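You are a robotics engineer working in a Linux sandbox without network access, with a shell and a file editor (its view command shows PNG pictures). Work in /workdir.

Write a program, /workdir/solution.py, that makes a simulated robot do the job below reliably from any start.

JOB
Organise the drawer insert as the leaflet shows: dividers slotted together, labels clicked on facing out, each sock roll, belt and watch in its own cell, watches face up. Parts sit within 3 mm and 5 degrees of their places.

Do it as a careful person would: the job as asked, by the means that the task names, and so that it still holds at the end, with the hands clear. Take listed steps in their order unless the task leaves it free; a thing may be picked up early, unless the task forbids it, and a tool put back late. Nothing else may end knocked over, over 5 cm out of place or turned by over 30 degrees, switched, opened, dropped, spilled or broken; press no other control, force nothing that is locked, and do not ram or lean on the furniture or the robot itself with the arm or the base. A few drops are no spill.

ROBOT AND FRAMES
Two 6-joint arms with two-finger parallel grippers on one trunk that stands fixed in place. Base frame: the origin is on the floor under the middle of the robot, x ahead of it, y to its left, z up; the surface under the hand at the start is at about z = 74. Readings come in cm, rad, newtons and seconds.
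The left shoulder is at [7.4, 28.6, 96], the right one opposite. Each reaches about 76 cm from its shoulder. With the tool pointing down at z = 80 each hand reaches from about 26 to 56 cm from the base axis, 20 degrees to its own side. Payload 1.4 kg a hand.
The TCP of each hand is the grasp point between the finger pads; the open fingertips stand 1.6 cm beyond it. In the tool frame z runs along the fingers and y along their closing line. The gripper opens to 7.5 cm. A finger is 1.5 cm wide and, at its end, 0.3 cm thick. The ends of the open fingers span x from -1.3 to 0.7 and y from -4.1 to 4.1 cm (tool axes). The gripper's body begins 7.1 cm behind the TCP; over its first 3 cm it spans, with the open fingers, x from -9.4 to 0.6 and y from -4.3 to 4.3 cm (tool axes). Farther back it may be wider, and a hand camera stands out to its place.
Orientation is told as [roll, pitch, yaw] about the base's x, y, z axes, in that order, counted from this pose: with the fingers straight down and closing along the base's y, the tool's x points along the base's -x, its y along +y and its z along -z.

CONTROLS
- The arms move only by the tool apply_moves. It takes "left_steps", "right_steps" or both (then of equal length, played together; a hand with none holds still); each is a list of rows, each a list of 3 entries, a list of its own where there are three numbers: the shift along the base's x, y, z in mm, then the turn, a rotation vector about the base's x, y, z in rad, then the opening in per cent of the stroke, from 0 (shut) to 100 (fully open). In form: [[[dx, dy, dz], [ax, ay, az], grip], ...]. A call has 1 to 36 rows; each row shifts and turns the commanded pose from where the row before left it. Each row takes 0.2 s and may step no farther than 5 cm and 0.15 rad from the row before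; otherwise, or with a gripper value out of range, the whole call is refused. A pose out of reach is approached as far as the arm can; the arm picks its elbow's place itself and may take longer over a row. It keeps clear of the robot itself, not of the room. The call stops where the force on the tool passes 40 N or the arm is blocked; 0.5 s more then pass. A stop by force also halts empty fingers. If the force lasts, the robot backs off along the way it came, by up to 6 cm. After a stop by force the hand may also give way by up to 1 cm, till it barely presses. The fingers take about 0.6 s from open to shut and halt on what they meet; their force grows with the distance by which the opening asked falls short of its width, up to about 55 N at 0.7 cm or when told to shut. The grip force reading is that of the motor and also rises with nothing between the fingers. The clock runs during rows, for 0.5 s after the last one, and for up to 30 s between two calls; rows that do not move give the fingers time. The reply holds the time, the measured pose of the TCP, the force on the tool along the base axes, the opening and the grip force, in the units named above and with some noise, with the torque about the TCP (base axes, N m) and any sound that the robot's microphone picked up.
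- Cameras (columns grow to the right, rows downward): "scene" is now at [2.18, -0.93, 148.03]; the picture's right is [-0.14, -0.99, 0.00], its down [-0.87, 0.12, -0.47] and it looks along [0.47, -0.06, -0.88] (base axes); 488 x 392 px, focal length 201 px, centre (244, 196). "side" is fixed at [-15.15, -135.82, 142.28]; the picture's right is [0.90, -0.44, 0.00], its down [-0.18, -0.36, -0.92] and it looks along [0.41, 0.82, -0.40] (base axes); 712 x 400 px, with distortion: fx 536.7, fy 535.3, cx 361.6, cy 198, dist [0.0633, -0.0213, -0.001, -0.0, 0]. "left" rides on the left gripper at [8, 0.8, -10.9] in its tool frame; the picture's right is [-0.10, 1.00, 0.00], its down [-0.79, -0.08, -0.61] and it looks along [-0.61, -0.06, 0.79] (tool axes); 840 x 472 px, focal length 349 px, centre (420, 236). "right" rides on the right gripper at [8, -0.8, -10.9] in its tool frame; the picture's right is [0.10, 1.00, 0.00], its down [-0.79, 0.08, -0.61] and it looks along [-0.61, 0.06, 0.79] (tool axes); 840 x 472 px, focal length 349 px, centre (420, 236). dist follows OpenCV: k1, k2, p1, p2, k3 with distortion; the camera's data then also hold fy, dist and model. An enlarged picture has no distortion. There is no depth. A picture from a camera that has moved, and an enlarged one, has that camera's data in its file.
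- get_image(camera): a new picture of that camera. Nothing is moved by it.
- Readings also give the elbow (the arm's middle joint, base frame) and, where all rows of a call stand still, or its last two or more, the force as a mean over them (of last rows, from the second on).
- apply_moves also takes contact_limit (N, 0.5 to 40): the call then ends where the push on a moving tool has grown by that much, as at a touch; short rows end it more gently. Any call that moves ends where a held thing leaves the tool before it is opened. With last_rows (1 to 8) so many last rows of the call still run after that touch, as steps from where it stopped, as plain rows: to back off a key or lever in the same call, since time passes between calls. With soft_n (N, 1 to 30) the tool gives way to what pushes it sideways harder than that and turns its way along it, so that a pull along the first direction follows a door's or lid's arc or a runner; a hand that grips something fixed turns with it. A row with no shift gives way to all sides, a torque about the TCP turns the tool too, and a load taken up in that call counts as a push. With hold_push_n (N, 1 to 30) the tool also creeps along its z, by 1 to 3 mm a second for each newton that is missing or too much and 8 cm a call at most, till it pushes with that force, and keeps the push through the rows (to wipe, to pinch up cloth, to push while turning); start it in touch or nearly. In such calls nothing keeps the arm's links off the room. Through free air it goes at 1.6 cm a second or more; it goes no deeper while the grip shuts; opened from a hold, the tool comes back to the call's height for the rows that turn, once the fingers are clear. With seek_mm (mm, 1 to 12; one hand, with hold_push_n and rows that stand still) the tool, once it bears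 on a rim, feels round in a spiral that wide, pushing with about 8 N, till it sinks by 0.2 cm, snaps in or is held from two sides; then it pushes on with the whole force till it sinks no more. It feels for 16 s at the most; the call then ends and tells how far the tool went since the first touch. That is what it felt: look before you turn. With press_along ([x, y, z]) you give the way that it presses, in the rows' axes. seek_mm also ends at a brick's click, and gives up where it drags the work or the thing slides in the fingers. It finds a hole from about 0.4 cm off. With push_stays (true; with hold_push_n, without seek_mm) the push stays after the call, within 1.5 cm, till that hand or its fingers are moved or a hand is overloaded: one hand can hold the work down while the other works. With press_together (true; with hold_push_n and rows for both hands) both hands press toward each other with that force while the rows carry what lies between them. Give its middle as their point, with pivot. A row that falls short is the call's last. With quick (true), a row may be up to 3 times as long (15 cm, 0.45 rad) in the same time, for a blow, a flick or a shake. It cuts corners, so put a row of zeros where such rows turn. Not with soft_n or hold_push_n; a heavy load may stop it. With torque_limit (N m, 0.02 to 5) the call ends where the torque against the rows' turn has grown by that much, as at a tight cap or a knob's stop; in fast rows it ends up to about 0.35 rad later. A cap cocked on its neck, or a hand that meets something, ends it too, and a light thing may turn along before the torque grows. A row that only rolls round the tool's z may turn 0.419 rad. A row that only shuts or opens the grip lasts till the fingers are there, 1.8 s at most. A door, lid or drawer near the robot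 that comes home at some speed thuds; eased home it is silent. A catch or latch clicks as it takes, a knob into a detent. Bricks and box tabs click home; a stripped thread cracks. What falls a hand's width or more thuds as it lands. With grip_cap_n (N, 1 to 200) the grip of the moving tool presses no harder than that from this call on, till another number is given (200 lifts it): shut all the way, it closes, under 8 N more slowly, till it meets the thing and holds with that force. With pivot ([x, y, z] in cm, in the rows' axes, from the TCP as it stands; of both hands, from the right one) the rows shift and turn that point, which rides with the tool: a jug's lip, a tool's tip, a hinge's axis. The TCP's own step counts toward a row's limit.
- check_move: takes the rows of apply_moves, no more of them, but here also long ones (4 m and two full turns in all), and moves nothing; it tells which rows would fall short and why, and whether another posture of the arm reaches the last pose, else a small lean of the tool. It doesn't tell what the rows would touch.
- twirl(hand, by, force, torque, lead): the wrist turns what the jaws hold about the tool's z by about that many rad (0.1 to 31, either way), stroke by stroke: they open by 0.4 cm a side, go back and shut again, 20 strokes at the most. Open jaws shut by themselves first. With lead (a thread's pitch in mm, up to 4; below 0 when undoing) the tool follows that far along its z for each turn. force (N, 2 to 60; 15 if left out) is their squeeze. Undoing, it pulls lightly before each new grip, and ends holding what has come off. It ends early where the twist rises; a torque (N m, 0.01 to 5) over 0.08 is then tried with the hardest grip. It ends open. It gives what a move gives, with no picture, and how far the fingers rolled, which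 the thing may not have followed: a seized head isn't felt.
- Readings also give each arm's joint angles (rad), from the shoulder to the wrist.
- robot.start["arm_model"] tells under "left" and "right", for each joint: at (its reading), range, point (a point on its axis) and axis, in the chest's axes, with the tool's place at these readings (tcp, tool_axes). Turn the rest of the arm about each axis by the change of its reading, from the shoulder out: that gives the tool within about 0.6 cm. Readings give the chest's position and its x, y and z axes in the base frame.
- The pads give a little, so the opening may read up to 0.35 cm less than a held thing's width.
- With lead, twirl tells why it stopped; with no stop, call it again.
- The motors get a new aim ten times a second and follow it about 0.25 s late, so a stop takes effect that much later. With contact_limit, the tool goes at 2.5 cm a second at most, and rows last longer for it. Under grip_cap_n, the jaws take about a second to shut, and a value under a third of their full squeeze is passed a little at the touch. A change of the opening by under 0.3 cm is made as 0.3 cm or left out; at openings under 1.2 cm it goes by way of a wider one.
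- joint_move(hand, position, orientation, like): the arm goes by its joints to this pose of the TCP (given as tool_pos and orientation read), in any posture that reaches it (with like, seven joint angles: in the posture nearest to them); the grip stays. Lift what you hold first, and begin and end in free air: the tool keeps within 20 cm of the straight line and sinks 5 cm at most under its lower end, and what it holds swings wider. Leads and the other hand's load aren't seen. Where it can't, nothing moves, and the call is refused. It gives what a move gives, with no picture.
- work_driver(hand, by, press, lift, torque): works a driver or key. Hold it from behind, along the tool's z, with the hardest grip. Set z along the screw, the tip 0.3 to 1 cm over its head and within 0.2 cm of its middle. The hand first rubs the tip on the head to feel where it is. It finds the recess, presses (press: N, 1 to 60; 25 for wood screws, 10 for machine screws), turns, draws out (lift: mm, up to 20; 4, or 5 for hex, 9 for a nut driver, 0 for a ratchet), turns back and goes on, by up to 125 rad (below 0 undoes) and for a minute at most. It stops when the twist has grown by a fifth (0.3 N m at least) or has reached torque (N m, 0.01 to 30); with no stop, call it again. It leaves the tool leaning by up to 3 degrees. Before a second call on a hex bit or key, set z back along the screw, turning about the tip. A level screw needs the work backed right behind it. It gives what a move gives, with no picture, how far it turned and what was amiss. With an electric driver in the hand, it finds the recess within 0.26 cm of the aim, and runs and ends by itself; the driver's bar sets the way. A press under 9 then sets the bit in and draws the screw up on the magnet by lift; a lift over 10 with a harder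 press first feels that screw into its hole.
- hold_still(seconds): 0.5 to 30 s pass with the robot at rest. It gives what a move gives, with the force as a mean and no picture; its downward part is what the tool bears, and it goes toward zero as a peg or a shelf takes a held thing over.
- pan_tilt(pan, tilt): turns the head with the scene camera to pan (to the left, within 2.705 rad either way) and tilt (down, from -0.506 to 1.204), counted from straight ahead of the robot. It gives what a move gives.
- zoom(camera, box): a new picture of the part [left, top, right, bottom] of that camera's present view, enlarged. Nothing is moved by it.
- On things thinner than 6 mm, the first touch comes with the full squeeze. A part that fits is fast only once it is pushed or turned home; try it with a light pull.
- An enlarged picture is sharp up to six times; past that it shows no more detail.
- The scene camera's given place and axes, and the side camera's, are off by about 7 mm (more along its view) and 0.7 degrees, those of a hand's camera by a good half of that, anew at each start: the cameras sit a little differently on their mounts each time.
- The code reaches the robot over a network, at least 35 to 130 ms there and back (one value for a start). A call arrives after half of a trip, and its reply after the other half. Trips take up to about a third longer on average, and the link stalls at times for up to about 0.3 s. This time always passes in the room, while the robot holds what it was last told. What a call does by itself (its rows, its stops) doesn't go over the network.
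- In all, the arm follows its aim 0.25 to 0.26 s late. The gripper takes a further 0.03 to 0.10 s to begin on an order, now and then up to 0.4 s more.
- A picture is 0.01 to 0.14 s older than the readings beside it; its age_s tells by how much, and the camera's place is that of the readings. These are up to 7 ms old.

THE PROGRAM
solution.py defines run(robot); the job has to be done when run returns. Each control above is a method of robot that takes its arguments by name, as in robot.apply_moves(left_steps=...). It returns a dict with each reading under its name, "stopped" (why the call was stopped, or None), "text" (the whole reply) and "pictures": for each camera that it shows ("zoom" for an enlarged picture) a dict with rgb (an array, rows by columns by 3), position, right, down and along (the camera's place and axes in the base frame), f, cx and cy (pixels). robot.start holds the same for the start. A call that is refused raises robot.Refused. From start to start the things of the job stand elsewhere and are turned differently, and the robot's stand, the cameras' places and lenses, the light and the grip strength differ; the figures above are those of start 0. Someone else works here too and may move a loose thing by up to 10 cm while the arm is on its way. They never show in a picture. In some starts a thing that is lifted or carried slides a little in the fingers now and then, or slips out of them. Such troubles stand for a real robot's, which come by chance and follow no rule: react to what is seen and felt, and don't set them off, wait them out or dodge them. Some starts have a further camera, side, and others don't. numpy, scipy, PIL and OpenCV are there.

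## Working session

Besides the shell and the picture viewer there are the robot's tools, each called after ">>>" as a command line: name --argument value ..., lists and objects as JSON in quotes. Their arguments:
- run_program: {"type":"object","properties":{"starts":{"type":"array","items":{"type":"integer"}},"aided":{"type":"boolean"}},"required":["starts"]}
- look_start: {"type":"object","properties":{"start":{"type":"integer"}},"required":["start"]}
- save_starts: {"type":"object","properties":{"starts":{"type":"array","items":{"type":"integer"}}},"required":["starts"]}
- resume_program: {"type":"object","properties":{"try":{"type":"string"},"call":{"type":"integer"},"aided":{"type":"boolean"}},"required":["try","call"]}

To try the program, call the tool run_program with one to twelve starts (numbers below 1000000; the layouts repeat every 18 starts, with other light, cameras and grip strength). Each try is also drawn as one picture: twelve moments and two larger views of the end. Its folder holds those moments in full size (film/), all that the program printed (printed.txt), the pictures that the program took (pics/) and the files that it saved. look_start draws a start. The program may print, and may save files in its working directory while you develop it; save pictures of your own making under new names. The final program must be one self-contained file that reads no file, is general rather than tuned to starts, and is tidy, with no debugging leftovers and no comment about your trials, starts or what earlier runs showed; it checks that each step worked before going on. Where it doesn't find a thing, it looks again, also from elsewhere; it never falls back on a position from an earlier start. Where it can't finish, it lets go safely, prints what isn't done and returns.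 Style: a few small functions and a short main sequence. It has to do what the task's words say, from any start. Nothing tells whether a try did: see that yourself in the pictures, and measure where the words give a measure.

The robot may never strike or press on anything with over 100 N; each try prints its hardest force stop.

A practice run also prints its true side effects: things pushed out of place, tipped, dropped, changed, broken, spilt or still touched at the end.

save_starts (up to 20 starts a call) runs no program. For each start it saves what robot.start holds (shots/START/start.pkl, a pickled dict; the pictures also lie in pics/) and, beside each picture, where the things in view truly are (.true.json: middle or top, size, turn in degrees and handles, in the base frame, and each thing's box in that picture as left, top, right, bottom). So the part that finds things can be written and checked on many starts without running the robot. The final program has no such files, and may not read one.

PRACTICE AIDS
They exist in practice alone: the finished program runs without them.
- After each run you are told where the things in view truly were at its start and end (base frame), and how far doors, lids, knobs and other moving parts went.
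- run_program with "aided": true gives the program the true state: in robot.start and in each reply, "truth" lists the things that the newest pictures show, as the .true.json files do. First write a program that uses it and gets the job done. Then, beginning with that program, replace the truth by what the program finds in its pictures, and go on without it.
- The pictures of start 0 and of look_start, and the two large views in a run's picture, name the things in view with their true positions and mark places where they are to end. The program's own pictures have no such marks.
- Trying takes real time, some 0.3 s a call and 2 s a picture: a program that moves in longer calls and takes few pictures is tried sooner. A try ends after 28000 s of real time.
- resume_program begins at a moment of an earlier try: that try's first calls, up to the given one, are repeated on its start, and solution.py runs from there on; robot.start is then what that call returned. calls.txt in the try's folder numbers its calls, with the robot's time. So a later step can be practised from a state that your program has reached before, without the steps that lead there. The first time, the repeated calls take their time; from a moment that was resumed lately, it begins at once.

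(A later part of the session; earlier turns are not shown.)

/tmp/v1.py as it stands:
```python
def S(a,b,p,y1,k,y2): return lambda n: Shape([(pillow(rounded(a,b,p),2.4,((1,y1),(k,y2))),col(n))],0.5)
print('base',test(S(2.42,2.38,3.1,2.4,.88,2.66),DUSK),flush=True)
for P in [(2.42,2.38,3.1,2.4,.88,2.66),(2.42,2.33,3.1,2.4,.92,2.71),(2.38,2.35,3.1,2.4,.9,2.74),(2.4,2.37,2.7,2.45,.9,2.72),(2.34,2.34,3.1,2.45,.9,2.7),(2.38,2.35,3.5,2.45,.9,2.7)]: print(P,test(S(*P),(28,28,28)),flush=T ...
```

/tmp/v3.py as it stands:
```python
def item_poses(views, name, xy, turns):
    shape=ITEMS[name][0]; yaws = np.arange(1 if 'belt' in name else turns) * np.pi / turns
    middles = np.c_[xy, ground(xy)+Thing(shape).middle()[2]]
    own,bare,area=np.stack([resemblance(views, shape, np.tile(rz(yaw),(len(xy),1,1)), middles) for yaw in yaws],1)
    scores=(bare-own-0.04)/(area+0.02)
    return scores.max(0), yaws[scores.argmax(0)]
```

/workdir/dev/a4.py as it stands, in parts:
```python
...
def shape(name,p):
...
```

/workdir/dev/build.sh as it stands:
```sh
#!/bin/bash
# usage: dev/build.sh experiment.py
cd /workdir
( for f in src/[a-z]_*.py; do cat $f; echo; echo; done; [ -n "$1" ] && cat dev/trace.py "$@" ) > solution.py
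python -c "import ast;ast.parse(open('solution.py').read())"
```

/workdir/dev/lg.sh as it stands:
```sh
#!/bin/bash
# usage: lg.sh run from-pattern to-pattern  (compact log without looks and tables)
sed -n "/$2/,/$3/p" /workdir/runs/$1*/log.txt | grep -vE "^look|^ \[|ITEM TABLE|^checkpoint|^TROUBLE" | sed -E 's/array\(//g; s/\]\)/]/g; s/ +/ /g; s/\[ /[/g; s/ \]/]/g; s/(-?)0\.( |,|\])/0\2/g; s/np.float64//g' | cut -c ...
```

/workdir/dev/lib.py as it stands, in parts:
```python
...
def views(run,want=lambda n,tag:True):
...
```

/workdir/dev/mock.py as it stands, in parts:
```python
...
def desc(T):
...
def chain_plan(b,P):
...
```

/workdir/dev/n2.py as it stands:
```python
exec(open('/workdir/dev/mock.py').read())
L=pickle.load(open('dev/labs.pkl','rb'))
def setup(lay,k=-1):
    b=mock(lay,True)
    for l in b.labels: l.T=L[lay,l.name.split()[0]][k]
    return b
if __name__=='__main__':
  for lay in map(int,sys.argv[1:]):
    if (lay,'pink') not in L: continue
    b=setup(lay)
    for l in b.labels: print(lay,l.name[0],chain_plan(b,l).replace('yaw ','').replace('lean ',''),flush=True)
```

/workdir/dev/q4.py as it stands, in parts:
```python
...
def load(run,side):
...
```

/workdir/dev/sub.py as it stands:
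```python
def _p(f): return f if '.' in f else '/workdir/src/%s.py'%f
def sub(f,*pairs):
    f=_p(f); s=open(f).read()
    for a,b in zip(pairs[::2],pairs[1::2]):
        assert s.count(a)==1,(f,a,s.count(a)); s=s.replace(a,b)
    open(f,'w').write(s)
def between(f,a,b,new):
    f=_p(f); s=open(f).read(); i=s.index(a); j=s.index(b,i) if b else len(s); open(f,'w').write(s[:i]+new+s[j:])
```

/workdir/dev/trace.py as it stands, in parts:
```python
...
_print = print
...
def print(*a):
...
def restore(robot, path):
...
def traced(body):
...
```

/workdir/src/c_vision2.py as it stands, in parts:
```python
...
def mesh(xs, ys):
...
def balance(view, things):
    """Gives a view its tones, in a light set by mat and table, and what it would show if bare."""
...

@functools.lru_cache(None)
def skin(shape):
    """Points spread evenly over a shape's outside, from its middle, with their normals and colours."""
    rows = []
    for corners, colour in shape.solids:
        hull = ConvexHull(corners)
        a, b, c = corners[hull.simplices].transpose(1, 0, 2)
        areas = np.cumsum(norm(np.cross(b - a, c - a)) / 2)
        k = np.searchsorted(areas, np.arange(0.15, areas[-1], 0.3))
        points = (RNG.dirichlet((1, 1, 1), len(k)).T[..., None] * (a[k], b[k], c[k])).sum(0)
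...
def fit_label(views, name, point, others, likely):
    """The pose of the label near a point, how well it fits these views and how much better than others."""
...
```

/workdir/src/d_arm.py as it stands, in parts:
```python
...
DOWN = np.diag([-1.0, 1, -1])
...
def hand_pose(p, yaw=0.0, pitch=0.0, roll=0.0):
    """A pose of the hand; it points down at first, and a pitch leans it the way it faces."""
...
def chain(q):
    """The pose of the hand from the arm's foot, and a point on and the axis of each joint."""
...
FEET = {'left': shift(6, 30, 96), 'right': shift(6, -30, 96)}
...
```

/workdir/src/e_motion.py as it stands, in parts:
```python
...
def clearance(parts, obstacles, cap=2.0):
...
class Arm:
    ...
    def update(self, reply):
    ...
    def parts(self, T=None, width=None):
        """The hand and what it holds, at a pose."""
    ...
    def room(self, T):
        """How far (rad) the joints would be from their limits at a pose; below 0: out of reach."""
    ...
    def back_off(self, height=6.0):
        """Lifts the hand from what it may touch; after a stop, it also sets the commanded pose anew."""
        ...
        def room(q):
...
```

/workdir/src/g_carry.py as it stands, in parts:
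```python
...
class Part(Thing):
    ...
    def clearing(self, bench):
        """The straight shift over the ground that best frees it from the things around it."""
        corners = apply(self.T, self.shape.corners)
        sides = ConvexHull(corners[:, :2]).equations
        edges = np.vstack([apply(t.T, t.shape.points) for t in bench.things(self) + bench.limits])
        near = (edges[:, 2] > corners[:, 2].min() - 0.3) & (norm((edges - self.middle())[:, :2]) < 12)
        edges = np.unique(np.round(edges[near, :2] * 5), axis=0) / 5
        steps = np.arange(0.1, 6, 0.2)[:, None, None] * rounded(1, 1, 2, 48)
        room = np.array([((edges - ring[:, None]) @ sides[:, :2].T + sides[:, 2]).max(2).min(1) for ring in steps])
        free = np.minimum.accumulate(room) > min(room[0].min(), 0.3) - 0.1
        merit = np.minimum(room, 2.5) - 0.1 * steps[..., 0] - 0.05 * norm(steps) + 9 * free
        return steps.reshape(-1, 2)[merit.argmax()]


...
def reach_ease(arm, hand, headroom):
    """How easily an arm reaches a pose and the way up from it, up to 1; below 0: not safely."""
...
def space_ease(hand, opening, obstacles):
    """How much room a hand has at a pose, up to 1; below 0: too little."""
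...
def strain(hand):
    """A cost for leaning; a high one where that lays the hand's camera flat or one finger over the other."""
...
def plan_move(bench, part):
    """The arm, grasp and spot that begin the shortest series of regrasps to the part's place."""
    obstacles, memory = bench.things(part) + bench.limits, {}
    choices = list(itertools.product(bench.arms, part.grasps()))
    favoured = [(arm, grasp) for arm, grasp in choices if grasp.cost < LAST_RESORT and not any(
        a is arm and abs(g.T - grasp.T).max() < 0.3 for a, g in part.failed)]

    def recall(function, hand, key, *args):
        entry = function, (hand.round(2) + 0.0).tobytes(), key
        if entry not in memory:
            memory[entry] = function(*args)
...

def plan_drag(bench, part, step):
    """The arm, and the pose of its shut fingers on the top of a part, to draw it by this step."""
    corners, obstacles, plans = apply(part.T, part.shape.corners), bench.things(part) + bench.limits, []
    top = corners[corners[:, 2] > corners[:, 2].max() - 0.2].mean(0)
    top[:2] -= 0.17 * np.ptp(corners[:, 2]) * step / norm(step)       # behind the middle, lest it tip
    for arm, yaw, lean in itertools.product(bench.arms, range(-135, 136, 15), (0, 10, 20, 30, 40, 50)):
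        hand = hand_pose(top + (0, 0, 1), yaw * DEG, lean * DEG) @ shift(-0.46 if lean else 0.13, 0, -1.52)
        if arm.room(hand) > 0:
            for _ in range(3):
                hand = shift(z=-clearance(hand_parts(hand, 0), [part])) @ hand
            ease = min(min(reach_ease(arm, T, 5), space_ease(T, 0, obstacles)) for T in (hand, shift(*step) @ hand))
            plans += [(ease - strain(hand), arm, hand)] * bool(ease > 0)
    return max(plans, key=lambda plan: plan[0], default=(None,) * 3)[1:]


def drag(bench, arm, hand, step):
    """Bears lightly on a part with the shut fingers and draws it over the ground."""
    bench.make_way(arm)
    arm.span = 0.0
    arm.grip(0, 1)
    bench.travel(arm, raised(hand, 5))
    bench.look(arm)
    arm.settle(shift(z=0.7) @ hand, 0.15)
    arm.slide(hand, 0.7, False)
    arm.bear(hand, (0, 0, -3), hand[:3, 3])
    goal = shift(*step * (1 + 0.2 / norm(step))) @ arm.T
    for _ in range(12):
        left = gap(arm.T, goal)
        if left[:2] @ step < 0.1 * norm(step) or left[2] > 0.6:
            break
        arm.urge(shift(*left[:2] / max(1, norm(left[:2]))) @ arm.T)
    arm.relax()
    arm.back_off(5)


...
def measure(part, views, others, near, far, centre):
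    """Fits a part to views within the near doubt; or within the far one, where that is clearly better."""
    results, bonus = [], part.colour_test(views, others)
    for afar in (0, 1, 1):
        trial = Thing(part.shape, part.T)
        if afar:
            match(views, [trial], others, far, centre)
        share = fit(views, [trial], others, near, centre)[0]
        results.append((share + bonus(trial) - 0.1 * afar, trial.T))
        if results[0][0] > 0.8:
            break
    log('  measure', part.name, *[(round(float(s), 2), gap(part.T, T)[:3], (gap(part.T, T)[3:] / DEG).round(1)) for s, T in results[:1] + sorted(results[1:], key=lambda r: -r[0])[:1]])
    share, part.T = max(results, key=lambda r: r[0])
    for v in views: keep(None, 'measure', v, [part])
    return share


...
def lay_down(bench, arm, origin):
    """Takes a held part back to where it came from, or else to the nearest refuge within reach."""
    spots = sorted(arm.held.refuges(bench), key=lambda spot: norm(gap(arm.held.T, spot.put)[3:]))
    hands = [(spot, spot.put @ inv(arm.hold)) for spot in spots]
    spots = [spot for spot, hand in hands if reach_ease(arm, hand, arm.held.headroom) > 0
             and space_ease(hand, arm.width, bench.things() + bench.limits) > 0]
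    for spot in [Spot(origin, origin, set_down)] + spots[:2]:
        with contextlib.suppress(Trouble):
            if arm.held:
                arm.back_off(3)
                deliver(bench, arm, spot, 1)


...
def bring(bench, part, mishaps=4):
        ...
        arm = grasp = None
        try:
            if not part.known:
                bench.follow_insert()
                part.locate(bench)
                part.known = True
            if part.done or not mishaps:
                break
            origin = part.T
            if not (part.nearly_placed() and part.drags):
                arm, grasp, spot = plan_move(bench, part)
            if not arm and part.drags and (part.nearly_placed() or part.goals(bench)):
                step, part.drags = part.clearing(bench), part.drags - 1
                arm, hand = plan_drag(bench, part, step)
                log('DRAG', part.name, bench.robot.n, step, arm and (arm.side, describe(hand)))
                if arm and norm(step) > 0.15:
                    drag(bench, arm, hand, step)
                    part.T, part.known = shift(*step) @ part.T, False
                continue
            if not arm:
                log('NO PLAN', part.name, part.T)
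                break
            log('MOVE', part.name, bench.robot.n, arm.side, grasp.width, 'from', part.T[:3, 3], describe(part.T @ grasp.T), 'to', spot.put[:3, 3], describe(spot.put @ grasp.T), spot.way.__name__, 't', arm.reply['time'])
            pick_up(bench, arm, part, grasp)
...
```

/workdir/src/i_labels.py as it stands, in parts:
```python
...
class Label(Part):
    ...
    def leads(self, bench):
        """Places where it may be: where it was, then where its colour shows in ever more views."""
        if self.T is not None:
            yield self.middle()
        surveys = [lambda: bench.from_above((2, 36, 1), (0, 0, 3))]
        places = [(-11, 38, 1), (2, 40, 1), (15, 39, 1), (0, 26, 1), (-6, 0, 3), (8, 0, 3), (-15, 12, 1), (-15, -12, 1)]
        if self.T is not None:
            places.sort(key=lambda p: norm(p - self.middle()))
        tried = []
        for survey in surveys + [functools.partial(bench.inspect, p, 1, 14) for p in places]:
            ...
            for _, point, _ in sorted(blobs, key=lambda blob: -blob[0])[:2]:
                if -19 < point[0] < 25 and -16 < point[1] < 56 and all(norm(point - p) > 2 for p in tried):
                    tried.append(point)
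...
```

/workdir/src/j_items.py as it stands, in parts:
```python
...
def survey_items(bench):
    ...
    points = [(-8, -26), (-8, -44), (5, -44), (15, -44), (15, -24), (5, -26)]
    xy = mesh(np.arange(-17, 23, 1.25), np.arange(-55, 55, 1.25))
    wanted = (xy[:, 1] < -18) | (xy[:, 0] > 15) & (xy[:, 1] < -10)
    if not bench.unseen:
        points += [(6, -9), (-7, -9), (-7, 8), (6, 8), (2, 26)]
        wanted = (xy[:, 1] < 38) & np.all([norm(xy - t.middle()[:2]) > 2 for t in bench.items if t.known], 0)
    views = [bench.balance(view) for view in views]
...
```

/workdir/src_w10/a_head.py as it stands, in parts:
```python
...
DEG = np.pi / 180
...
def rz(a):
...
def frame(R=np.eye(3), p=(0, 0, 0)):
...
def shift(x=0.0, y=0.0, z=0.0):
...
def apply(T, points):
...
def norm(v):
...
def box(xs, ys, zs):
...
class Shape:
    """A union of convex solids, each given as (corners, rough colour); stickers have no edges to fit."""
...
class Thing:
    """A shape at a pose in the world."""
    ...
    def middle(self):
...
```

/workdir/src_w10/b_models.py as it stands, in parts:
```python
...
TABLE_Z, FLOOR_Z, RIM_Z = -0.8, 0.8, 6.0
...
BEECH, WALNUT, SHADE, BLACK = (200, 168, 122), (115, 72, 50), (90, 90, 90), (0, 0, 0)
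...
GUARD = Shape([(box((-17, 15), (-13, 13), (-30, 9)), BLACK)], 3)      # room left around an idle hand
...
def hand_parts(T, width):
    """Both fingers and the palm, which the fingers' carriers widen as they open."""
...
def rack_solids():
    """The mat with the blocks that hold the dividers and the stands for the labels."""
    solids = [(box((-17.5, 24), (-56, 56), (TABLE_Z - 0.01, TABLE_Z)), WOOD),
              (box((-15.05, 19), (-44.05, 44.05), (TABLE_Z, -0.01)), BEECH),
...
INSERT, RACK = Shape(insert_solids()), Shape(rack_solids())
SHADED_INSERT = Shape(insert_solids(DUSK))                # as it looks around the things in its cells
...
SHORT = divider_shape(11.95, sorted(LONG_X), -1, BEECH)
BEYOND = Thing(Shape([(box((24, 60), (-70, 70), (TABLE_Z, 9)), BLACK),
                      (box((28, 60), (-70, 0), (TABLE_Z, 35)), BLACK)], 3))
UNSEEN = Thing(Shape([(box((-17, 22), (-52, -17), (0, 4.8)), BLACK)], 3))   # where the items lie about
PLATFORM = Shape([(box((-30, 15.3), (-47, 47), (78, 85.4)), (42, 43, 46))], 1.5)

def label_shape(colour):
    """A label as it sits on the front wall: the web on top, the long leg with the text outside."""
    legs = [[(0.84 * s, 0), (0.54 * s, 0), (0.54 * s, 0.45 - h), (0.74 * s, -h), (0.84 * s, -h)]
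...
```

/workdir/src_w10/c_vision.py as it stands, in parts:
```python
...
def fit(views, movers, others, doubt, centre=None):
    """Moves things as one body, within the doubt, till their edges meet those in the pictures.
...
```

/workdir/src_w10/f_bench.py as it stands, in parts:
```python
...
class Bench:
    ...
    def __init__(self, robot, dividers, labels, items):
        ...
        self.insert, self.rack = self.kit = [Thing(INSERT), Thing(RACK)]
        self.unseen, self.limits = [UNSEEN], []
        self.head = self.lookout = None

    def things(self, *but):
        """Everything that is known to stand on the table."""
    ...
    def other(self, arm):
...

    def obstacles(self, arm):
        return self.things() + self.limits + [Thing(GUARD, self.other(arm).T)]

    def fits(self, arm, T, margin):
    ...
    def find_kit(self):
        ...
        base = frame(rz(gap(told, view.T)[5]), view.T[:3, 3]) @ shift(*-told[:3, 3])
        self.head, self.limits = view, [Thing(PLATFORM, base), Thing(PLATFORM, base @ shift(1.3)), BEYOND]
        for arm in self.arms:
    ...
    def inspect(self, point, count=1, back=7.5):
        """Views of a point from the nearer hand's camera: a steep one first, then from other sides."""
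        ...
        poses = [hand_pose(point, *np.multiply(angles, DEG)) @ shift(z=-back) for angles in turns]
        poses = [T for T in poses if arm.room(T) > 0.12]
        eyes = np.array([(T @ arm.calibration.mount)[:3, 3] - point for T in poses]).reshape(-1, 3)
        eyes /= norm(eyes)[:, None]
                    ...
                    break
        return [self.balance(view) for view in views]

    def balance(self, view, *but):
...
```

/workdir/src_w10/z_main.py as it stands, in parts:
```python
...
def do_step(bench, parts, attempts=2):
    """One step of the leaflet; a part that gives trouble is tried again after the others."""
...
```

```bash
cd /workdir && cat > /tmp/e.py <<'EOF'
exec(open('/workdir/dev/sub.py').read())
sub('g_carry',
"    for afar in (0, 1, 1):\n","    for afar, scale, handicap in ((0, 1, 0), (0, 0.5, 0.03), (1, 1, 0.1), (1, 1, 0.1)):\n",
"fit(views, [trial], others, near, centre)[0]","fit(views, [trial], others, scale * near, centre)[0]",
"share + bonus(trial) - 0.1 * afar","share + bonus(trial) - handicap",
"obstacles, memory = bench.things(part) + bench.limits, {}","obstacles, memory = bench.things(part) + bench.bounds(), {}",
"bench.things(part) + bench.limits, []","bench.things(part) + bench.bounds(), []",
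"bench.things(self) + bench.limits])","bench.things(self) + bench.bounds()])",
"bench.things() + bench.limits) > 0]","bench.things() + bench.bounds()) > 0]")
between('g_carry',"    for arm, yaw, lean in itertools.product(bench.arms, range(-135","    return max(plans",
"""    tips = box((-0.72, 0.46), (-0.29, 0.29), (1.52,))
    for arm, lean, spin in itertools.product(bench.arms, (0, 12, 22, 30, 38, 44, 50), range(-105, 106, 15)):
        away = top - arm.calibration.foot[:3, 3]
        hand = hand_pose(top + (0, 0, 1), np.arctan2(away[1], away[0]), lean * DEG) @ frame(rz(spin * DEG))
        heights = tips @ hand[2, :3]
        hand = hand @ shift(*-tips[heights < heights.min() + 0.05].mean(0))
        if arm.room(hand) > 0:
            for _ in range(3):
                hand = shift(z=-clearance(hand_parts(hand, 0), [part])) @ hand
            ease = min(min(reach_ease(arm, T, 5), space_ease(T, 0, obstacles)) for T in (hand, shift(*step) @ hand))
            plans += [(ease - strain(hand), arm, hand)] * bool(ease > -0.3)
""")
between('b_models',"BEYOND = ","UNSEEN = ","LEAFLET = Thing(Shape([(box((28, 60), (-70, 0), (8, 35)), BLACK)], 3))\n")
sub('b_models',"box((-17.5, 24), (-56, 56), (TABLE_Z","box((-17.5, 35), (-58, 58), (TABLE_Z",
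"""def label_shape(colour):
""","""@functools.lru_cache(None)
def clutter(x, y):
    \"\"\"The back of the table, where other things lie; but there is a bay around a part at x, y.\"\"\"
    return Thing(Shape([(box((front, 60), ys, (TABLE_Z, 9)), BLACK) for front, ys in
                        ((24, (-80, y - 7)), (max(24, x + 5), (y - 7, y + 7)), (24, (y + 7, 80)))], 3))


def label_shape(colour):
""")
sub('f_bench',"Thing(PLATFORM, base @ shift(1.3)), BEYOND]","Thing(PLATFORM, base @ shift(1.3)), LEAFLET]",
"""    def obstacles(self, arm):
        return self.things() + self.limits + [Thing(GUARD, self.other(arm).T)]
""","""    def bounds(self):
        return self.limits + [clutter(*np.round(self.focus[:2]))]

    def obstacles(self, arm):
        return self.things() + self.bounds() + [Thing(GUARD, self.other(arm).T)]
""",
"        self.unseen, self.limits = [UNSEEN], []\n","        self.unseen, self.limits, self.focus = [UNSEEN], [], np.zeros(3)\n",
"""        poses = [T for T in poses if arm.room(T) > 0.12]
""","""        home = arm.calibration.foot[:2, 3] - point[:2]
        for nearer in (0, 0.05, 0.1, 0.15):
            near = [T for T in shift(*nearer * home) @ np.array(poses) if arm.room(T) > 0.12]
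            if len(near) > 12:
                break
        poses = near
""")
sub('g_carry',"            origin = part.T\n","            origin, bench.focus = part.T, part.middle()\n")
sub('i_labels',"-19 < point[0] < 25 and -16 < point[1] < 56","-19 < point[0] < 35 and -16 < point[1] < 59")
sub('j_items',"    xy = mesh(np.arange(-17, 23, 1.25), np.arange(-55, 55, 1.25))\n","    xy = mesh(np.arange(-17, 23 if bench.unseen else 30, 1.25), np.arange(-55 if bench.unseen else -59, 38, 1.25))\n",
"wanted = (xy[:, 1] < 38) & np.all([norm(xy - t.middle()[:2]) > 2 for t in bench.items if t.known], 0)",
"""wanted = np.all([xy[:, 0] < np.where(xy[:, 1] < -6, 30, 23)]
                        + [norm(xy - t.middle()[:2]) > 2 for t in bench.items if t.known], 0)""")
EOF
python /tmp/e.py; grep -n "BEYOND\|limits" src/*.py | cut -c1-150; sed -i 's/BEYOND/LEAFLET/' dev/mock.py; cat > dev/n4.py <<'EOF'
import sys; A=sys.argv[1:]; sys.argv=sys.argv[:1]; exec(open('/workdir/dev/v3.py').read()); exec(open('/workdir/dev/n2.py').read())
vs=[balance(v,[Thing(SHADED_INSERT),Thing(RACK)]) for v in views('033_start107',lambda n,t:t=='pink label')[:3]]
T,*r=fit_label(vs,'pink label',np.array([30,46,0.]),[Thing(SHADED_INSERT),Thing(RACK)],None); print(T,r)
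b=setup(17); l=b.labels[0]; l.T=T
for _ in range(3):
    b.focus=l.middle(); c=chain_plan(b,l); print(c)
    if 'FAIL' not in c: break
    s=l.clearing(b); arm,h=plan_drag(b,l,s); print(s,arm and (arm.side,desc(h),arm.room(h),space_ease(h,0,b.things(l)+b.bounds())))
    if not arm: break
    l.T=shift(*s)@l.T
EOF
timeout 500 python dev/n4.py
```

```text
src/e_motion.py:71:        """How far (rad) the joints would be from their limits at a pose; below 0: out of reach."""
src/f_bench.py:21:        self.unseen, self.limits, self.focus = [UNSEEN], [], np.zeros(3)
src/f_bench.py:31:        return self.things(*but, *[part for part in self.parts if not part.known]) + self.limits[:1]
src/f_bench.py:37:        return self.limits + [clutter(*np.round(self.focus[:2]))]
src/f_bench.py:59:            arm.swing(goal, self.obstacles(arm) if self.limits else [])
src/f_bench.py:90:        close.cover = view.cover + [t for arm in self.arms if arm.side != view.camera and self.limits
src/f_bench.py:116:        self.head, self.limits = view, [Thing(PLATFORM, base), Thing(PLATFORM, base @ shift(1.3)), LEAFLET]
src/f_bench.py:210:                        and all(t.distance(sight).min() > 0.3 for t in self.kit + self.limits)):
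[[ 0.38  0.61  0.7  31.03]
 [-0.52  0.76 -0.38 45.8 ]
 [-0.77 -0.22  0.6   0.24]
 [ 0.    0.    0.    1.  ]] [np.float64(0.3905699466762636), np.float64(0.03073327335335585)]
5s FAIL
[-5.89  0.39] None
```

```bash
cd /workdir && cat > dev/n4.py <<'EOF'
__name__='x'; exec(open('/workdir/dev/n2.py').read())
b=setup(17); l=b.labels[0]; T0=l.T
for x in (23,25,27,28,29,30,31):
    l.T=shift(x-T0[0,3],1.8)@T0; b.focus=l.middle(); p=plan_move(b,l)[0]
    s=l.clearing(b); arm,h=plan_drag(b,l,s); print(x,bool(p),s,arm and (arm.side,desc(h),arm.room(h),space_ease(h,0,b.things(l)+b.bounds())))
a=b.left; best=[]
for lean,spin,roll in itertools.product(range(35,75,3),range(-112,113,8),(-30,-15,0,15,30)):
    R=hand_pose(0,0.17,lean*DEG,roll*DEG)@frame(rz(spin*DEG))
    H=lambda x:shift(x,45.8,1.0)@R@shift(0,0,-1.52)
    if min(apply(t.T,t.shape.corners)[:,2].min() for t in a.parts(H(0),0)[2:])<-0.5: continue
    best.append((max([x for x in np.arange(24,36,.25) if a.room(H(x))>0],default=0),lean,spin,roll))
print(sorted(best)[-8:])
st=pickle.load(open('shots/0/start.pkl','rb')); print([j['range'] for j in st['arm_model']['left']['joints']] if 'joints' in st['arm_model']['left'] else st['arm_model']['left'])
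EOF
timeout 500 python dev/n4.py
```

```text
23 True [-4.91  3.28] ('left', 'yaw 35 lean 38', np.float64(0.30241693266995573), 1.0)
25 True [-4.91  3.28] ('left', 'yaw 10 lean 44', np.float64(0.3125314730864457), np.float64(0.42675008921919366))
27 False [-5.29  2.61] ('left', 'yaw 33 lean 44', np.float64(0.06513253778587436), np.float64(0.04005276197537955))
28 False [-5.29  2.61] ('left', 'yaw 43 lean 50', np.float64(0.3048527347218938), np.float64(0.567841745649008))
29 False [-5.59  1.11] ('left', 'yaw 20 lean 50', np.float64(0.05083052724024162), np.float64(-0.2840296807033432))
30 False [-5.89  0.39] None
31 False [-5.89  0.39] None
[(np.float64(34.75), 65, -72, 15), (np.float64(34.75), 65, 72, -15), (np.float64(35.0), 65, -88, 15), (np.float64(35.0), 65, -80, 15), (np.float64(35.0), 65, 80, -15), (np.float64(35.0), 65, 88, -15), (np.float64(35.25), 65, -96, 15), (np.float64(35.25), 65, 96, -15)]
{'at': [0.79709, 0.3461, 0.0, 1.42279, 1.36275, 1.5797, 0.7922], 'range': [[-2.58309, 3.01942], [-1.53589, 2.05949], [0.0, 0.0], [0.03491, 3.05433], [-1.53589, 1.53589], [0.03491, 3.10669], [-2.05949, 2.05949]], 'point': [[6.0, 30.0, -4.09], [7.4, 28.57, 0.0], [7.4, 28.57, 0.0], [13.65, 22.16, 24.83], [31.26, 4.13, 25.9], [34.08, 1.26, 18.54], [31.37, 4.08, 14.97]], 'axis': [[0.0, 0.0, -1.0], [0.7153, 0.6988, 0.0], [0.0, 0.0, 0.0], [0.7153, 0.6988, 0.0], [0.7153, 0.6988, 0.0], [0.6987, -0.7153, 0.0101], [-0.0134, 0.001, 0.9999]], 'slides': [False, False, False, False, False, False, False], 'tcp': [27.14, 4.09, 1.81], 'tool_axes': [[-0.9999, 0.0049, -0.0134], [0.0049, 1.0, -0.001], [0.0134, -0.001, -0.9999]]}
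```

```bash
cd /workdir && sed -i 's/(0, 12, 22, 30, 38, 44, 50), range/(0, 12, 22, 30, 38, 44, 50, 56, 62), range/' src/g_carry.py && timeout 300 python dev/n4.py | head -7; ls runs/033_start107/ck_[23]*; cat > dev/x15.py <<'EOF'
def body(robot):
    b = restore(robot, '/workdir/runs/033_start107/ck_232_left_short_divider.pkl'.replace('232', __import__('glob').glob('/workdir/runs/033_start107/ck_*_left_short_divider.pkl')[0].split('_')[-4]))
    robot.n = 268; b.focus = np.zeros(3); b.limits[2] = LEAFLET; b.lookout = None; b.insert.shape = SHADED_INSERT
    for a in b.arms:
        a.update(robot.start); a.astray = True; a.opening = a.width; a.back_off(1)
    do_step(b, b.labels[:1]); _print(b.labels[0].done)
BEYOND = None
run = traced(body)
EOF
dev/build.sh dev/x15.py
```

```text
23 True [-4.91  3.28] ('left', 'yaw 35 lean 38', np.float64(0.30241693266995573), 1.0)
25 True [-4.91  3.28] ('left', 'yaw 10 lean 44', np.float64(0.3125314730864457), np.float64(0.42675008921919366))
27 False [-5.29  2.61] ('left', 'yaw 33 lean 44', np.float64(0.06513253778587436), np.float64(0.04005276197537955))
28 False [-5.29  2.61] ('left', 'yaw 43 lean 50', np.float64(0.3048527347218938), np.float64(0.567841745649008))
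29 False [-5.59  1.11] ('left', 'yaw 20 lean 50', np.float64(0.05083052724024162), np.float64(-0.2840296807033432))
30 False [-5.89  0.39] ('left', 'yaw 129 lean -62', np.float64(0.16906655597744336), np.float64(0.0020825166062096168))
31 False [-5.89  0.39] None
runs/033_start107/ck_203_middle_short_divider.pkl
runs/033_start107/ck_235_left_short_divider.pkl
runs/033_start107/ck_352_pink_label.pkl
```

>>> resume_program --try "033_start107" --call 268

```text
start 107: the program ran to its end; ended at 532 s after 1 calls; force stops 0; side effects: none; picture: runs/034_start107/film.png
truly, at the start (base frame, cm): drawer insert middle [45.5, -4.0, 78.0], turned -90.0 degrees; long divider middle [47.5, 16.5, 76.8], turned 0.0 degrees; long divider middle [47.5, 20.3, 76.8], turned 0.0 degrees; short divider middle [47.5, 24.1, 76.8], turned 0.0 degrees; short divider middle [47.5, 27.9, 76.8], turned 0.0 degrees; short divider middle [47.5, 31.7, 76.8], turned 0.0 degrees; sock roll middle [51.1, -24.6, 77.2], turned 173.0 degrees; sock roll middle [32.4, -37.2, 77.2], turned 23.0 degrees; sock roll middle [51.9, -43.6, 77.2], turned -84.0 degrees; sock roll middle [43.2, -26.0, 77.2], turned -96.0 degrees; sock roll middle [62.2, -30.0, 77.2], turned -38.0 degrees; sock roll middle [43.2, -43.6, 77.2], turned -84.0 degrees; coiled belt middle [61.8, -53.8, 75.5], turned -55.0 degrees; coiled belt middle [34.5, -26.0, 76.3], turned 20.0 degrees; coiled belt middle [43.2, -34.8, 76.3], turned 130.0 degrees; padded watch middle [62.8, -22.1, 77.0], turned 2.0 degrees
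truly, at the end (base frame, cm): drawer insert middle [45.5, -4.0, 78.0], turned -90.0 degrees; long divider middle [49.5, -4.0, 77.6], turned -90.0 degrees; long divider middle [41.5, -4.0, 77.6], turned -90.0 degrees; short divider middle [45.5, -11.5, 77.6], turned 0.0 degrees; short divider middle [45.5, -4.0, 77.6], turned 0.0 degrees; short divider middle [45.5, 3.5, 77.6], turned 0.0 degrees; sock roll middle [51.1, -24.6, 77.2], turned 173.0 degrees; sock roll middle [32.4, -37.2, 77.2], turned 23.0 degrees; sock roll middle [51.9, -43.6, 77.2], turned -84.0 degrees; sock roll middle [43.2, -26.0, 77.2], turned -96.0 degrees; sock roll middle [62.2, -29.9, 77.2], turned -38.0 degrees; sock roll middle [43.2, -43.6, 77.2], turned -84.0 degrees; coiled belt middle [61.8, -53.8, 75.5], turned -55.0 degrees; coiled belt middle [34.5, -26.0, 76.3], turned 20.0 degrees; coiled belt middle [43.2, -34.8, 76.3], turned 130.0 degrees; padded watch middle [62.8, -22.1, 77.0], turned 2.0 degrees
"solution.py", line 2207, in run
    try: body(spy)
         ~~~~^^^^^
  File "solution.py", line 2216, in body
    a.update(robot.start); a.astray = True; a.opening = a.width; a.back_off(1)
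                                                                 ~~~~~~~~~~^^^
  File "solution.py", line 1023, in back_off
    self.slide(raised(self.T, rise), 1.0, not self.astray)
    ~~~~~~~~~~^^^^^^^^^^^^^^^^^^^^^^^^^^^^^^^^^^^^^^^^^^^^
  File "solution.py", line 1061, in slide
    self.follow([self.calibration.angles(pose, play) for pose in poses], free)
    ~~~~~~~~~~~^^^^^^^^^^^^^^^^^^^^^^^^^^^^^^^^^^^^^^^^^^^^^^^^^^^^^^^^^^^^^^^
  File "solution.py", line 1045, in follow
    self.send(aims + aims[-1:])
    ~~~~~~~~~^^^^^^^^^^^^^^^^^^
  File "solution.py", line 1017, in send
    raise Trouble(f'the {self.side} arm stopped: {(faults + ["the grip is empty"])[0]}')
<run_path>.Trouble: the left arm stopped: row 2 (row 2: joint 4 at its end (1 is at the shoulder); short by 2.2 cm and 0.017 rad)
```

```bash
cd /workdir && cat > /tmp/e.py <<'EOF'
exec(open('/workdir/dev/sub.py').read())
between('g_carry',"def plan_drag","def drag(",'''def plan_drag(bench, part):
    """The arm, the pose of its shut fingers on the top of a part, and the step to draw that by."""
    corners, obstacles = apply(part.T, part.shape.corners), bench.things(part) + bench.bounds()
    whole, tips, plans = part.clearing(bench), box((-0.72, 0.46), (-0.29, 0.29), (1.52,)), []
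    top = corners[corners[:, 2] > corners[:, 2].max() - 0.2].mean(0)
    top[:2] -= 0.17 * np.ptp(corners[:, 2]) * whole / norm(whole)     # behind the middle, lest it tip
    for arm, lean, spin in itertools.product(bench.arms, (0, 12, 22, *range(30, 66, 5)), range(-105, 106, 15)):
        away = top - arm.calibration.foot[:3, 3]
        hand = hand_pose(top + (0, 0, 1), np.arctan2(away[1], away[0]), lean * DEG) @ frame(rz(spin * DEG))
        heights = tips @ hand[2, :3]
        hand = hand @ shift(*-tips[heights < heights.min() + 0.05].mean(0))
        if arm.room(hand) > 0 and norm(whole) > 0.15:
            for _ in range(3):
                hand = shift(z=-clearance(hand_parts(hand, 0), [part])) @ hand
            ease = {k: min(reach_ease(arm, T, 5), space_ease(T, 0, obstacles))
                    for k in (0, 0.4, 1) for T in [shift(*k * whole) @ hand]}
            plans += [(min(ease[0], ease[k]) + 3 * k - strain(hand), arm, hand, k * whole)
                      for k in (0.4, 1) if min(ease[0], ease[k]) > -0.3]
    return max(plans, key=lambda plan: plan[0], default=(None,) * 4)[1:]


''')
sub('g_carry',"""                step, part.drags = part.clearing(bench), part.drags - 1
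                arm, hand = plan_drag(bench, part, step)
""","""                arm, hand, step = plan_drag(bench, part)
                part.drags = part.drags - 1 if arm else 0
""","if arm and norm(step) > 0.15:","if arm:")
sub('dev/x15.py',"a.astray = True; a.opening = a.width; a.back_off(1)","""a.opening = a.width; a.aim = a.q; a.command = chain(a.q)[0]; T = FEET[a.side] @ a.command
        a.update(robot.joint_move(hand=a.side, position=list(T[:3, 3]), orientation=list(Rotation.from_matrix(T[:3, :3] @ DOWN).as_euler('xyz')), like=a.reply[a.side + '_joint angles']))""")
EOF
python /tmp/e.py; sed -i 's/s=l.clearing(b); arm,h=plan_drag(b,l,s)/arm,h,s=plan_drag(b,l)/; s/(23,25,27,28,29,30,31)/(27,29,30,31,32)/' dev/n4.py; sed -i '/^a=b.left/,$d' dev/n4.py; timeout 300 python dev/n4.py; dev/build.sh dev/x15.py
```

```text
27 False [-5.29  2.61] ('left', 'yaw 45 lean 45', np.float64(0.20403609416900192), np.float64(0.6904026770901638))
29 False [-5.59  1.11] ('left', 'yaw 20 lean 50', np.float64(0.05083052724024162), np.float64(-0.2840296807033432))
30 False [-5.89  0.39] ('left', 'yaw 67 lean 65', np.float64(0.5656547846504721), np.float64(0.1907449282861421))
31 False None None
32 False None None
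```

>>> resume_program --try "033_start107" --call 268

```text
start 107: the program ran to its end; ended at 1052 s after 215 calls; force stops 0; side effects: none; picture: runs/035_start107/film.png
truly, at the start (base frame, cm): drawer insert middle [45.5, -4.0, 78.0], turned -90.0 degrees; long divider middle [47.5, 16.5, 76.8], turned 0.0 degrees; long divider middle [47.5, 20.3, 76.8], turned 0.0 degrees; short divider middle [47.5, 24.1, 76.8], turned 0.0 degrees; short divider middle [47.5, 27.9, 76.8], turned 0.0 degrees; short divider middle [47.5, 31.7, 76.8], turned 0.0 degrees; sock roll middle [51.1, -24.6, 77.2], turned 173.0 degrees; sock roll middle [32.4, -37.2, 77.2], turned 23.0 degrees; sock roll middle [51.9, -43.6, 77.2], turned -84.0 degrees; sock roll middle [43.2, -26.0, 77.2], turned -96.0 degrees; sock roll middle [62.2, -30.0, 77.2], turned -38.0 degrees; sock roll middle [43.2, -43.6, 77.2], turned -84.0 degrees; coiled belt middle [61.8, -53.8, 75.5], turned -55.0 degrees; coiled belt middle [34.5, -26.0, 76.3], turned 20.0 degrees; coiled belt middle [43.2, -34.8, 76.3], turned 130.0 degrees; padded watch middle [62.8, -22.1, 77.0], turned 2.0 degrees
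truly, at the end (base frame, cm): drawer insert middle [45.5, -4.0, 78.0], turned -90.0 degrees; long divider middle [49.5, -4.0, 77.6], turned -90.0 degrees; long divider middle [41.5, -4.0, 77.6], turned -90.0 degrees; short divider middle [45.5, -11.5, 77.6], turned 0.0 degrees; short divider middle [45.5, -4.0, 77.6], turned 0.0 degrees; short divider middle [45.5, 3.5, 77.6], turned 0.0 degrees; sock roll middle [51.1, -24.6, 77.2], turned 173.0 degrees; sock roll middle [32.4, -37.2, 77.2], turned 23.0 degrees; sock roll middle [51.9, -43.6, 77.2], turned -84.0 degrees; sock roll middle [43.2, -26.0, 77.2], turned -96.0 degrees; sock roll middle [62.2, -29.9, 77.2], turned -38.0 degrees; sock roll middle [43.2, -43.6, 77.2], turned -84.0 degrees; coiled belt middle [61.8, -53.8, 75.5], turned -55.0 degrees; coiled belt middle [34.5, -26.0, 76.3], turned 20.0 degrees; coiled belt middle [43.2, -34.8, 76.3], turned 130.0 degrees; padded watch middle [62.8, -22.1, 77.0], turned 2.0 degrees
False
```

```bash
cd /workdir && dev/lg.sh 035_start107 "leads pink" "xxx" 150 | grep -v "insert 0\|label \[\]" | head -16; python dev/v1.py 035_start107 268 310 "pink label" 4.5; python -c "
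import cv2; i=cv2.imread('/workdir/dev/t.png'); cv2.imwrite('/workdir/dev/t.png',i[:480])"
```

```text
 leads pink label [(5, [31., 46.]), (8, [-1., -22.]), (2, [4., -23.])]
 located pink label 0.0 0.0 0.0
 leads pink label [(7, [30, 46.])]
 leads pink label [(8, [30, 46.])]
 leads pink label [(7, [30, 46.])]
PRINT 293 pink label: it was not found
 leads pink label [(5, [31., 46.]), (8, [0, -22.]), (2, [4., -23.])]
 located pink label 0.0 0.0 0.0
 leads pink label [(6, [30, 46.])]
 leads pink label [(8, [30, 46.])]
 leads pink label [(8, [30, 46.])]
 leads pink label [(2, [42., -41.]), (1, [36., -34.])]
PRINT 315 pink label: it was not found
 leads pink label [(6, [31., 46.]), (8, [0, -22.]), (2, [4., -23.])]
 located pink label 0.0 0.0 0.0
 leads pink label [(7, [30, 46.])]Traceback (most recent call last):
  File "/workdir/dev/v1.py", line 11, in <module>
    ims=ims[:16]; ims+=[ims[0]*0]*(-len(ims)%4); cv2.imwrite('dev/t.png',np.vstack([np.hstack(ims[i:i+4]) for i in range(0,len(ims),4)])[...,::-1])
                        ~~~^^^
IndexError: list index out of range
```

View /workdir/dev/t.png

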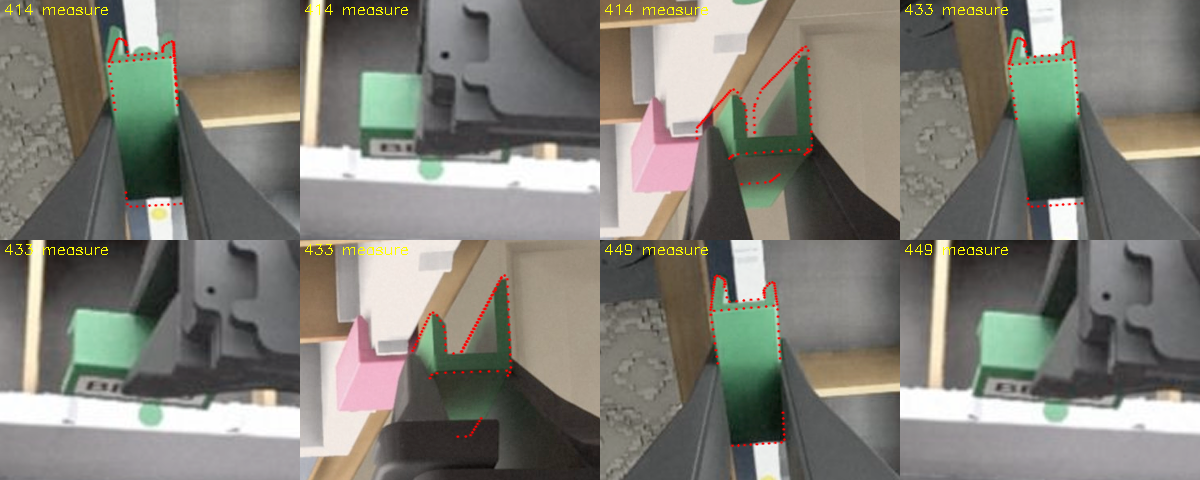

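```bash
cd /workdir && cat > /tmp/e.py <<'EOF'
exec(open('/workdir/dev/sub.py').read())
between('f_bench',"        home = arm.calibration.foot[:2, 3] - point[:2]\n","        eyes = np.array","        poses = [T for T in poses if arm.room(T) > 0.12]\n")
sub('f_bench',"""        return [self.balance(view) for view in views]
""","""        home = (arm.calibration.foot[:3, 3] - point) * (1, 1, 0)
        if len(views) < count and (norm(home) > 55 or point[0] > 20):      # too far out: aim short of it
            return self.inspect(point + 3 * home / norm(home), count, back)
        return [self.balance(view) for view in views]
""")
between('b_models',"    return Thing(Shape([(box((front, 60), ys","\n\ndef label_shape","""    ys, fronts = (-90, y - 13, y - 7, y + 7, y + 13, 90), np.maximum(24, (0, x - 3, x + 5, x - 3, 0))
    return Thing(Shape([(box((front, 60), ys[k:k + 2], (TABLE_Z, 9)), BLACK) for k, front in enumerate(fronts)], 3))
""")
EOF
python /tmp/e.py; timeout 300 python dev/n4.py; dev/build.sh dev/x15.py
```

```text
27 False [-5.29  2.61] ('left', 'yaw 45 lean 45', np.float64(0.20403609416900192), np.float64(0.6904026770901638))
29 False [-5.59  1.11] ('left', 'yaw 30 lean 50', np.float64(0.09517986248858212), np.float64(0.3077629691627358))
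30 False [-5.89  0.39] ('left', 'yaw 121 lean -45', np.float64(0.18253369040959444), np.float64(0.4566227223834268))
31 False [-5.89  0.39] ('left', 'yaw 54 lean 55', np.float64(0.16917999024029307), 1.0)
32 False [-5.89  0.39] ('left', 'yaw 50 lean 60', np.float64(0.21094250024226358), 1.0)
```

>>> resume_program --try "033_start107" --call 268

```text
start 107: the program ran to its end; ended at 915 s after 165 calls; force stops 0; side effects: none; picture: runs/036_start107/film.png
truly, at the start (base frame, cm): drawer insert middle [45.5, -4.0, 78.0], turned -90.0 degrees; long divider middle [47.5, 16.5, 76.8], turned 0.0 degrees; long divider middle [47.5, 20.3, 76.8], turned 0.0 degrees; short divider middle [47.5, 24.1, 76.8], turned 0.0 degrees; short divider middle [47.5, 27.9, 76.8], turned 0.0 degrees; short divider middle [47.5, 31.7, 76.8], turned 0.0 degrees; sock roll middle [51.1, -24.6, 77.2], turned 173.0 degrees; sock roll middle [32.4, -37.2, 77.2], turned 23.0 degrees; sock roll middle [51.9, -43.6, 77.2], turned -84.0 degrees; sock roll middle [43.2, -26.0, 77.2], turned -96.0 degrees; sock roll middle [62.2, -30.0, 77.2], turned -38.0 degrees; sock roll middle [43.2, -43.6, 77.2], turned -84.0 degrees; coiled belt middle [61.8, -53.8, 75.5], turned -55.0 degrees; coiled belt middle [34.5, -26.0, 76.3], turned 20.0 degrees; coiled belt middle [43.2, -34.8, 76.3], turned 130.0 degrees; padded watch middle [62.8, -22.1, 77.0], turned 2.0 degrees
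truly, at the end (base frame, cm): drawer insert middle [45.5, -4.0, 78.0], turned -90.0 degrees; long divider middle [49.5, -4.0, 77.6], turned -90.0 degrees; long divider middle [41.5, -4.0, 77.6], turned -90.0 degrees; short divider middle [45.5, -11.5, 77.6], turned 0.0 degrees; short divider middle [45.5, -4.0, 77.6], turned 0.0 degrees; short divider middle [45.5, 3.5, 77.6], turned 0.0 degrees; sock roll middle [51.1, -24.6, 77.2], turned 173.0 degrees; sock roll middle [32.4, -37.2, 77.2], turned 23.0 degrees; sock roll middle [51.9, -43.6, 77.2], turned -84.0 degrees; sock roll middle [43.2, -26.0, 77.2], turned -96.0 degrees; sock roll middle [62.2, -29.9, 77.2], turned -38.0 degrees; sock roll middle [43.2, -43.6, 77.2], turned -84.0 degrees; coiled belt middle [61.8, -53.8, 75.5], turned -55.0 degrees; coiled belt middle [34.5, -26.0, 76.3], turned 20.0 degrees; coiled belt middle [43.2, -34.8, 76.3], turned 130.0 degrees; padded watch middle [62.8, -22.1, 77.0], turned 2.0 degrees
True
```

```bash
cd /workdir; dev/lg.sh 036_start107 "leads pink" "xxx" 150 | grep -v "insert 0\|label \[\]\|press\|fit_label\|confirm" | head -24; python dev/v1.py 036_start107 268 310 "pink label" 4.5; python -c "
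import cv2; i=cv2.imread('/workdir/dev/t.png'); cv2.imwrite('/workdir/dev/t.png',i[:480])"
```

```text
 leads pink label [(5, [31., 46.]), (8, [-1., -22.]), (2, [4., -23.])]
 located pink label 0.79 0.94 ([30.46, 46.52, -0.42], [0.98, -0.2 , 0.06], [0.06, 0 , -1.])
DRAG pink label 293 [-5.89 0.39] ('left', '[yaw 121 lean -45]')
 located pink label 0.55 0.23 ([28.06, 46.77, -0.37], [-0.86, 0.06, 0.5], [-0.5 , 0.02, -0.87])
DRAG pink label 313 [-5.29 0.35] ('left', '[yaw 58 lean 50]')
 located pink label 0.59 0.19 ([24.2 , 46.83, 0.15], [-0.05, -0.02, 1.], [1. , -0.03, 0.05])
MOVE pink label 340 left 4.4 from [24.2 46.83 0.15] [yaw -2 lean 40] to [2. 28. 1.02] [yaw 90 lean 13] set_down t 717.1
 picked 353 width 4.32 of 4.4 force 54.2 [-0.17 0.03 0.1]
 measure pink label (0.5, [-0.05, -0.17, 0.28], [2.1, 0.1, 0.6]) (0.41, [0.02, -0.11, 0.05], [1. , 0 , 0.3])
 set down [-0.09 0.04 0.08] [0.01 0.06 0.04]
 room 0.67
 located pink label 0.92 0.8 ([1.99, 27.52, 0.89], [0, 0, 1.], [0.01, 1. , 0])
MOVE pink label 373 left 4.4 from [1.99 27.52 0.89] [yaw -91 lean 38] to [-8.3 15.5 6.7] [yaw 90 lean -52] hang_label t 789.9
 picked 385 width 4.32 of 4.4 force 53.4 [0.14 0.03 0.07]
 measure pink label (0.96, [-0.05, 0.09, 0.13], [-0.3, 0 , -0.5])
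 straddle [0.15 0.08 0.12] [-0.33 -0.03 0.04]
 located pink label 0.84 0.43 ([-8.12, 15.51, 6.], [0, 1., 0], [0.01, 0 , 1.])
MOVE pink label 406 left 1.68 from [-8.12 15.51 6.] [yaw -0 lean -1] to [-12.5 7.5 6.] [yaw -90 lean -0] click_label t 867.5
 picked 415 width 1.62 of 1.68 force 53.6 [-0.01 -0.01 0]
 measure pink label (0.33, [0 , -0.02, -0.08], [-1.1, 0.5, -0.1]) (0.28, [0 , -0.02, -0.08], [-1.1, 0.4, 0])
 straddle [0.08 0.12 0.07] [0.27 0.34 0.19]
# 430 apply_moves ['snap']
```

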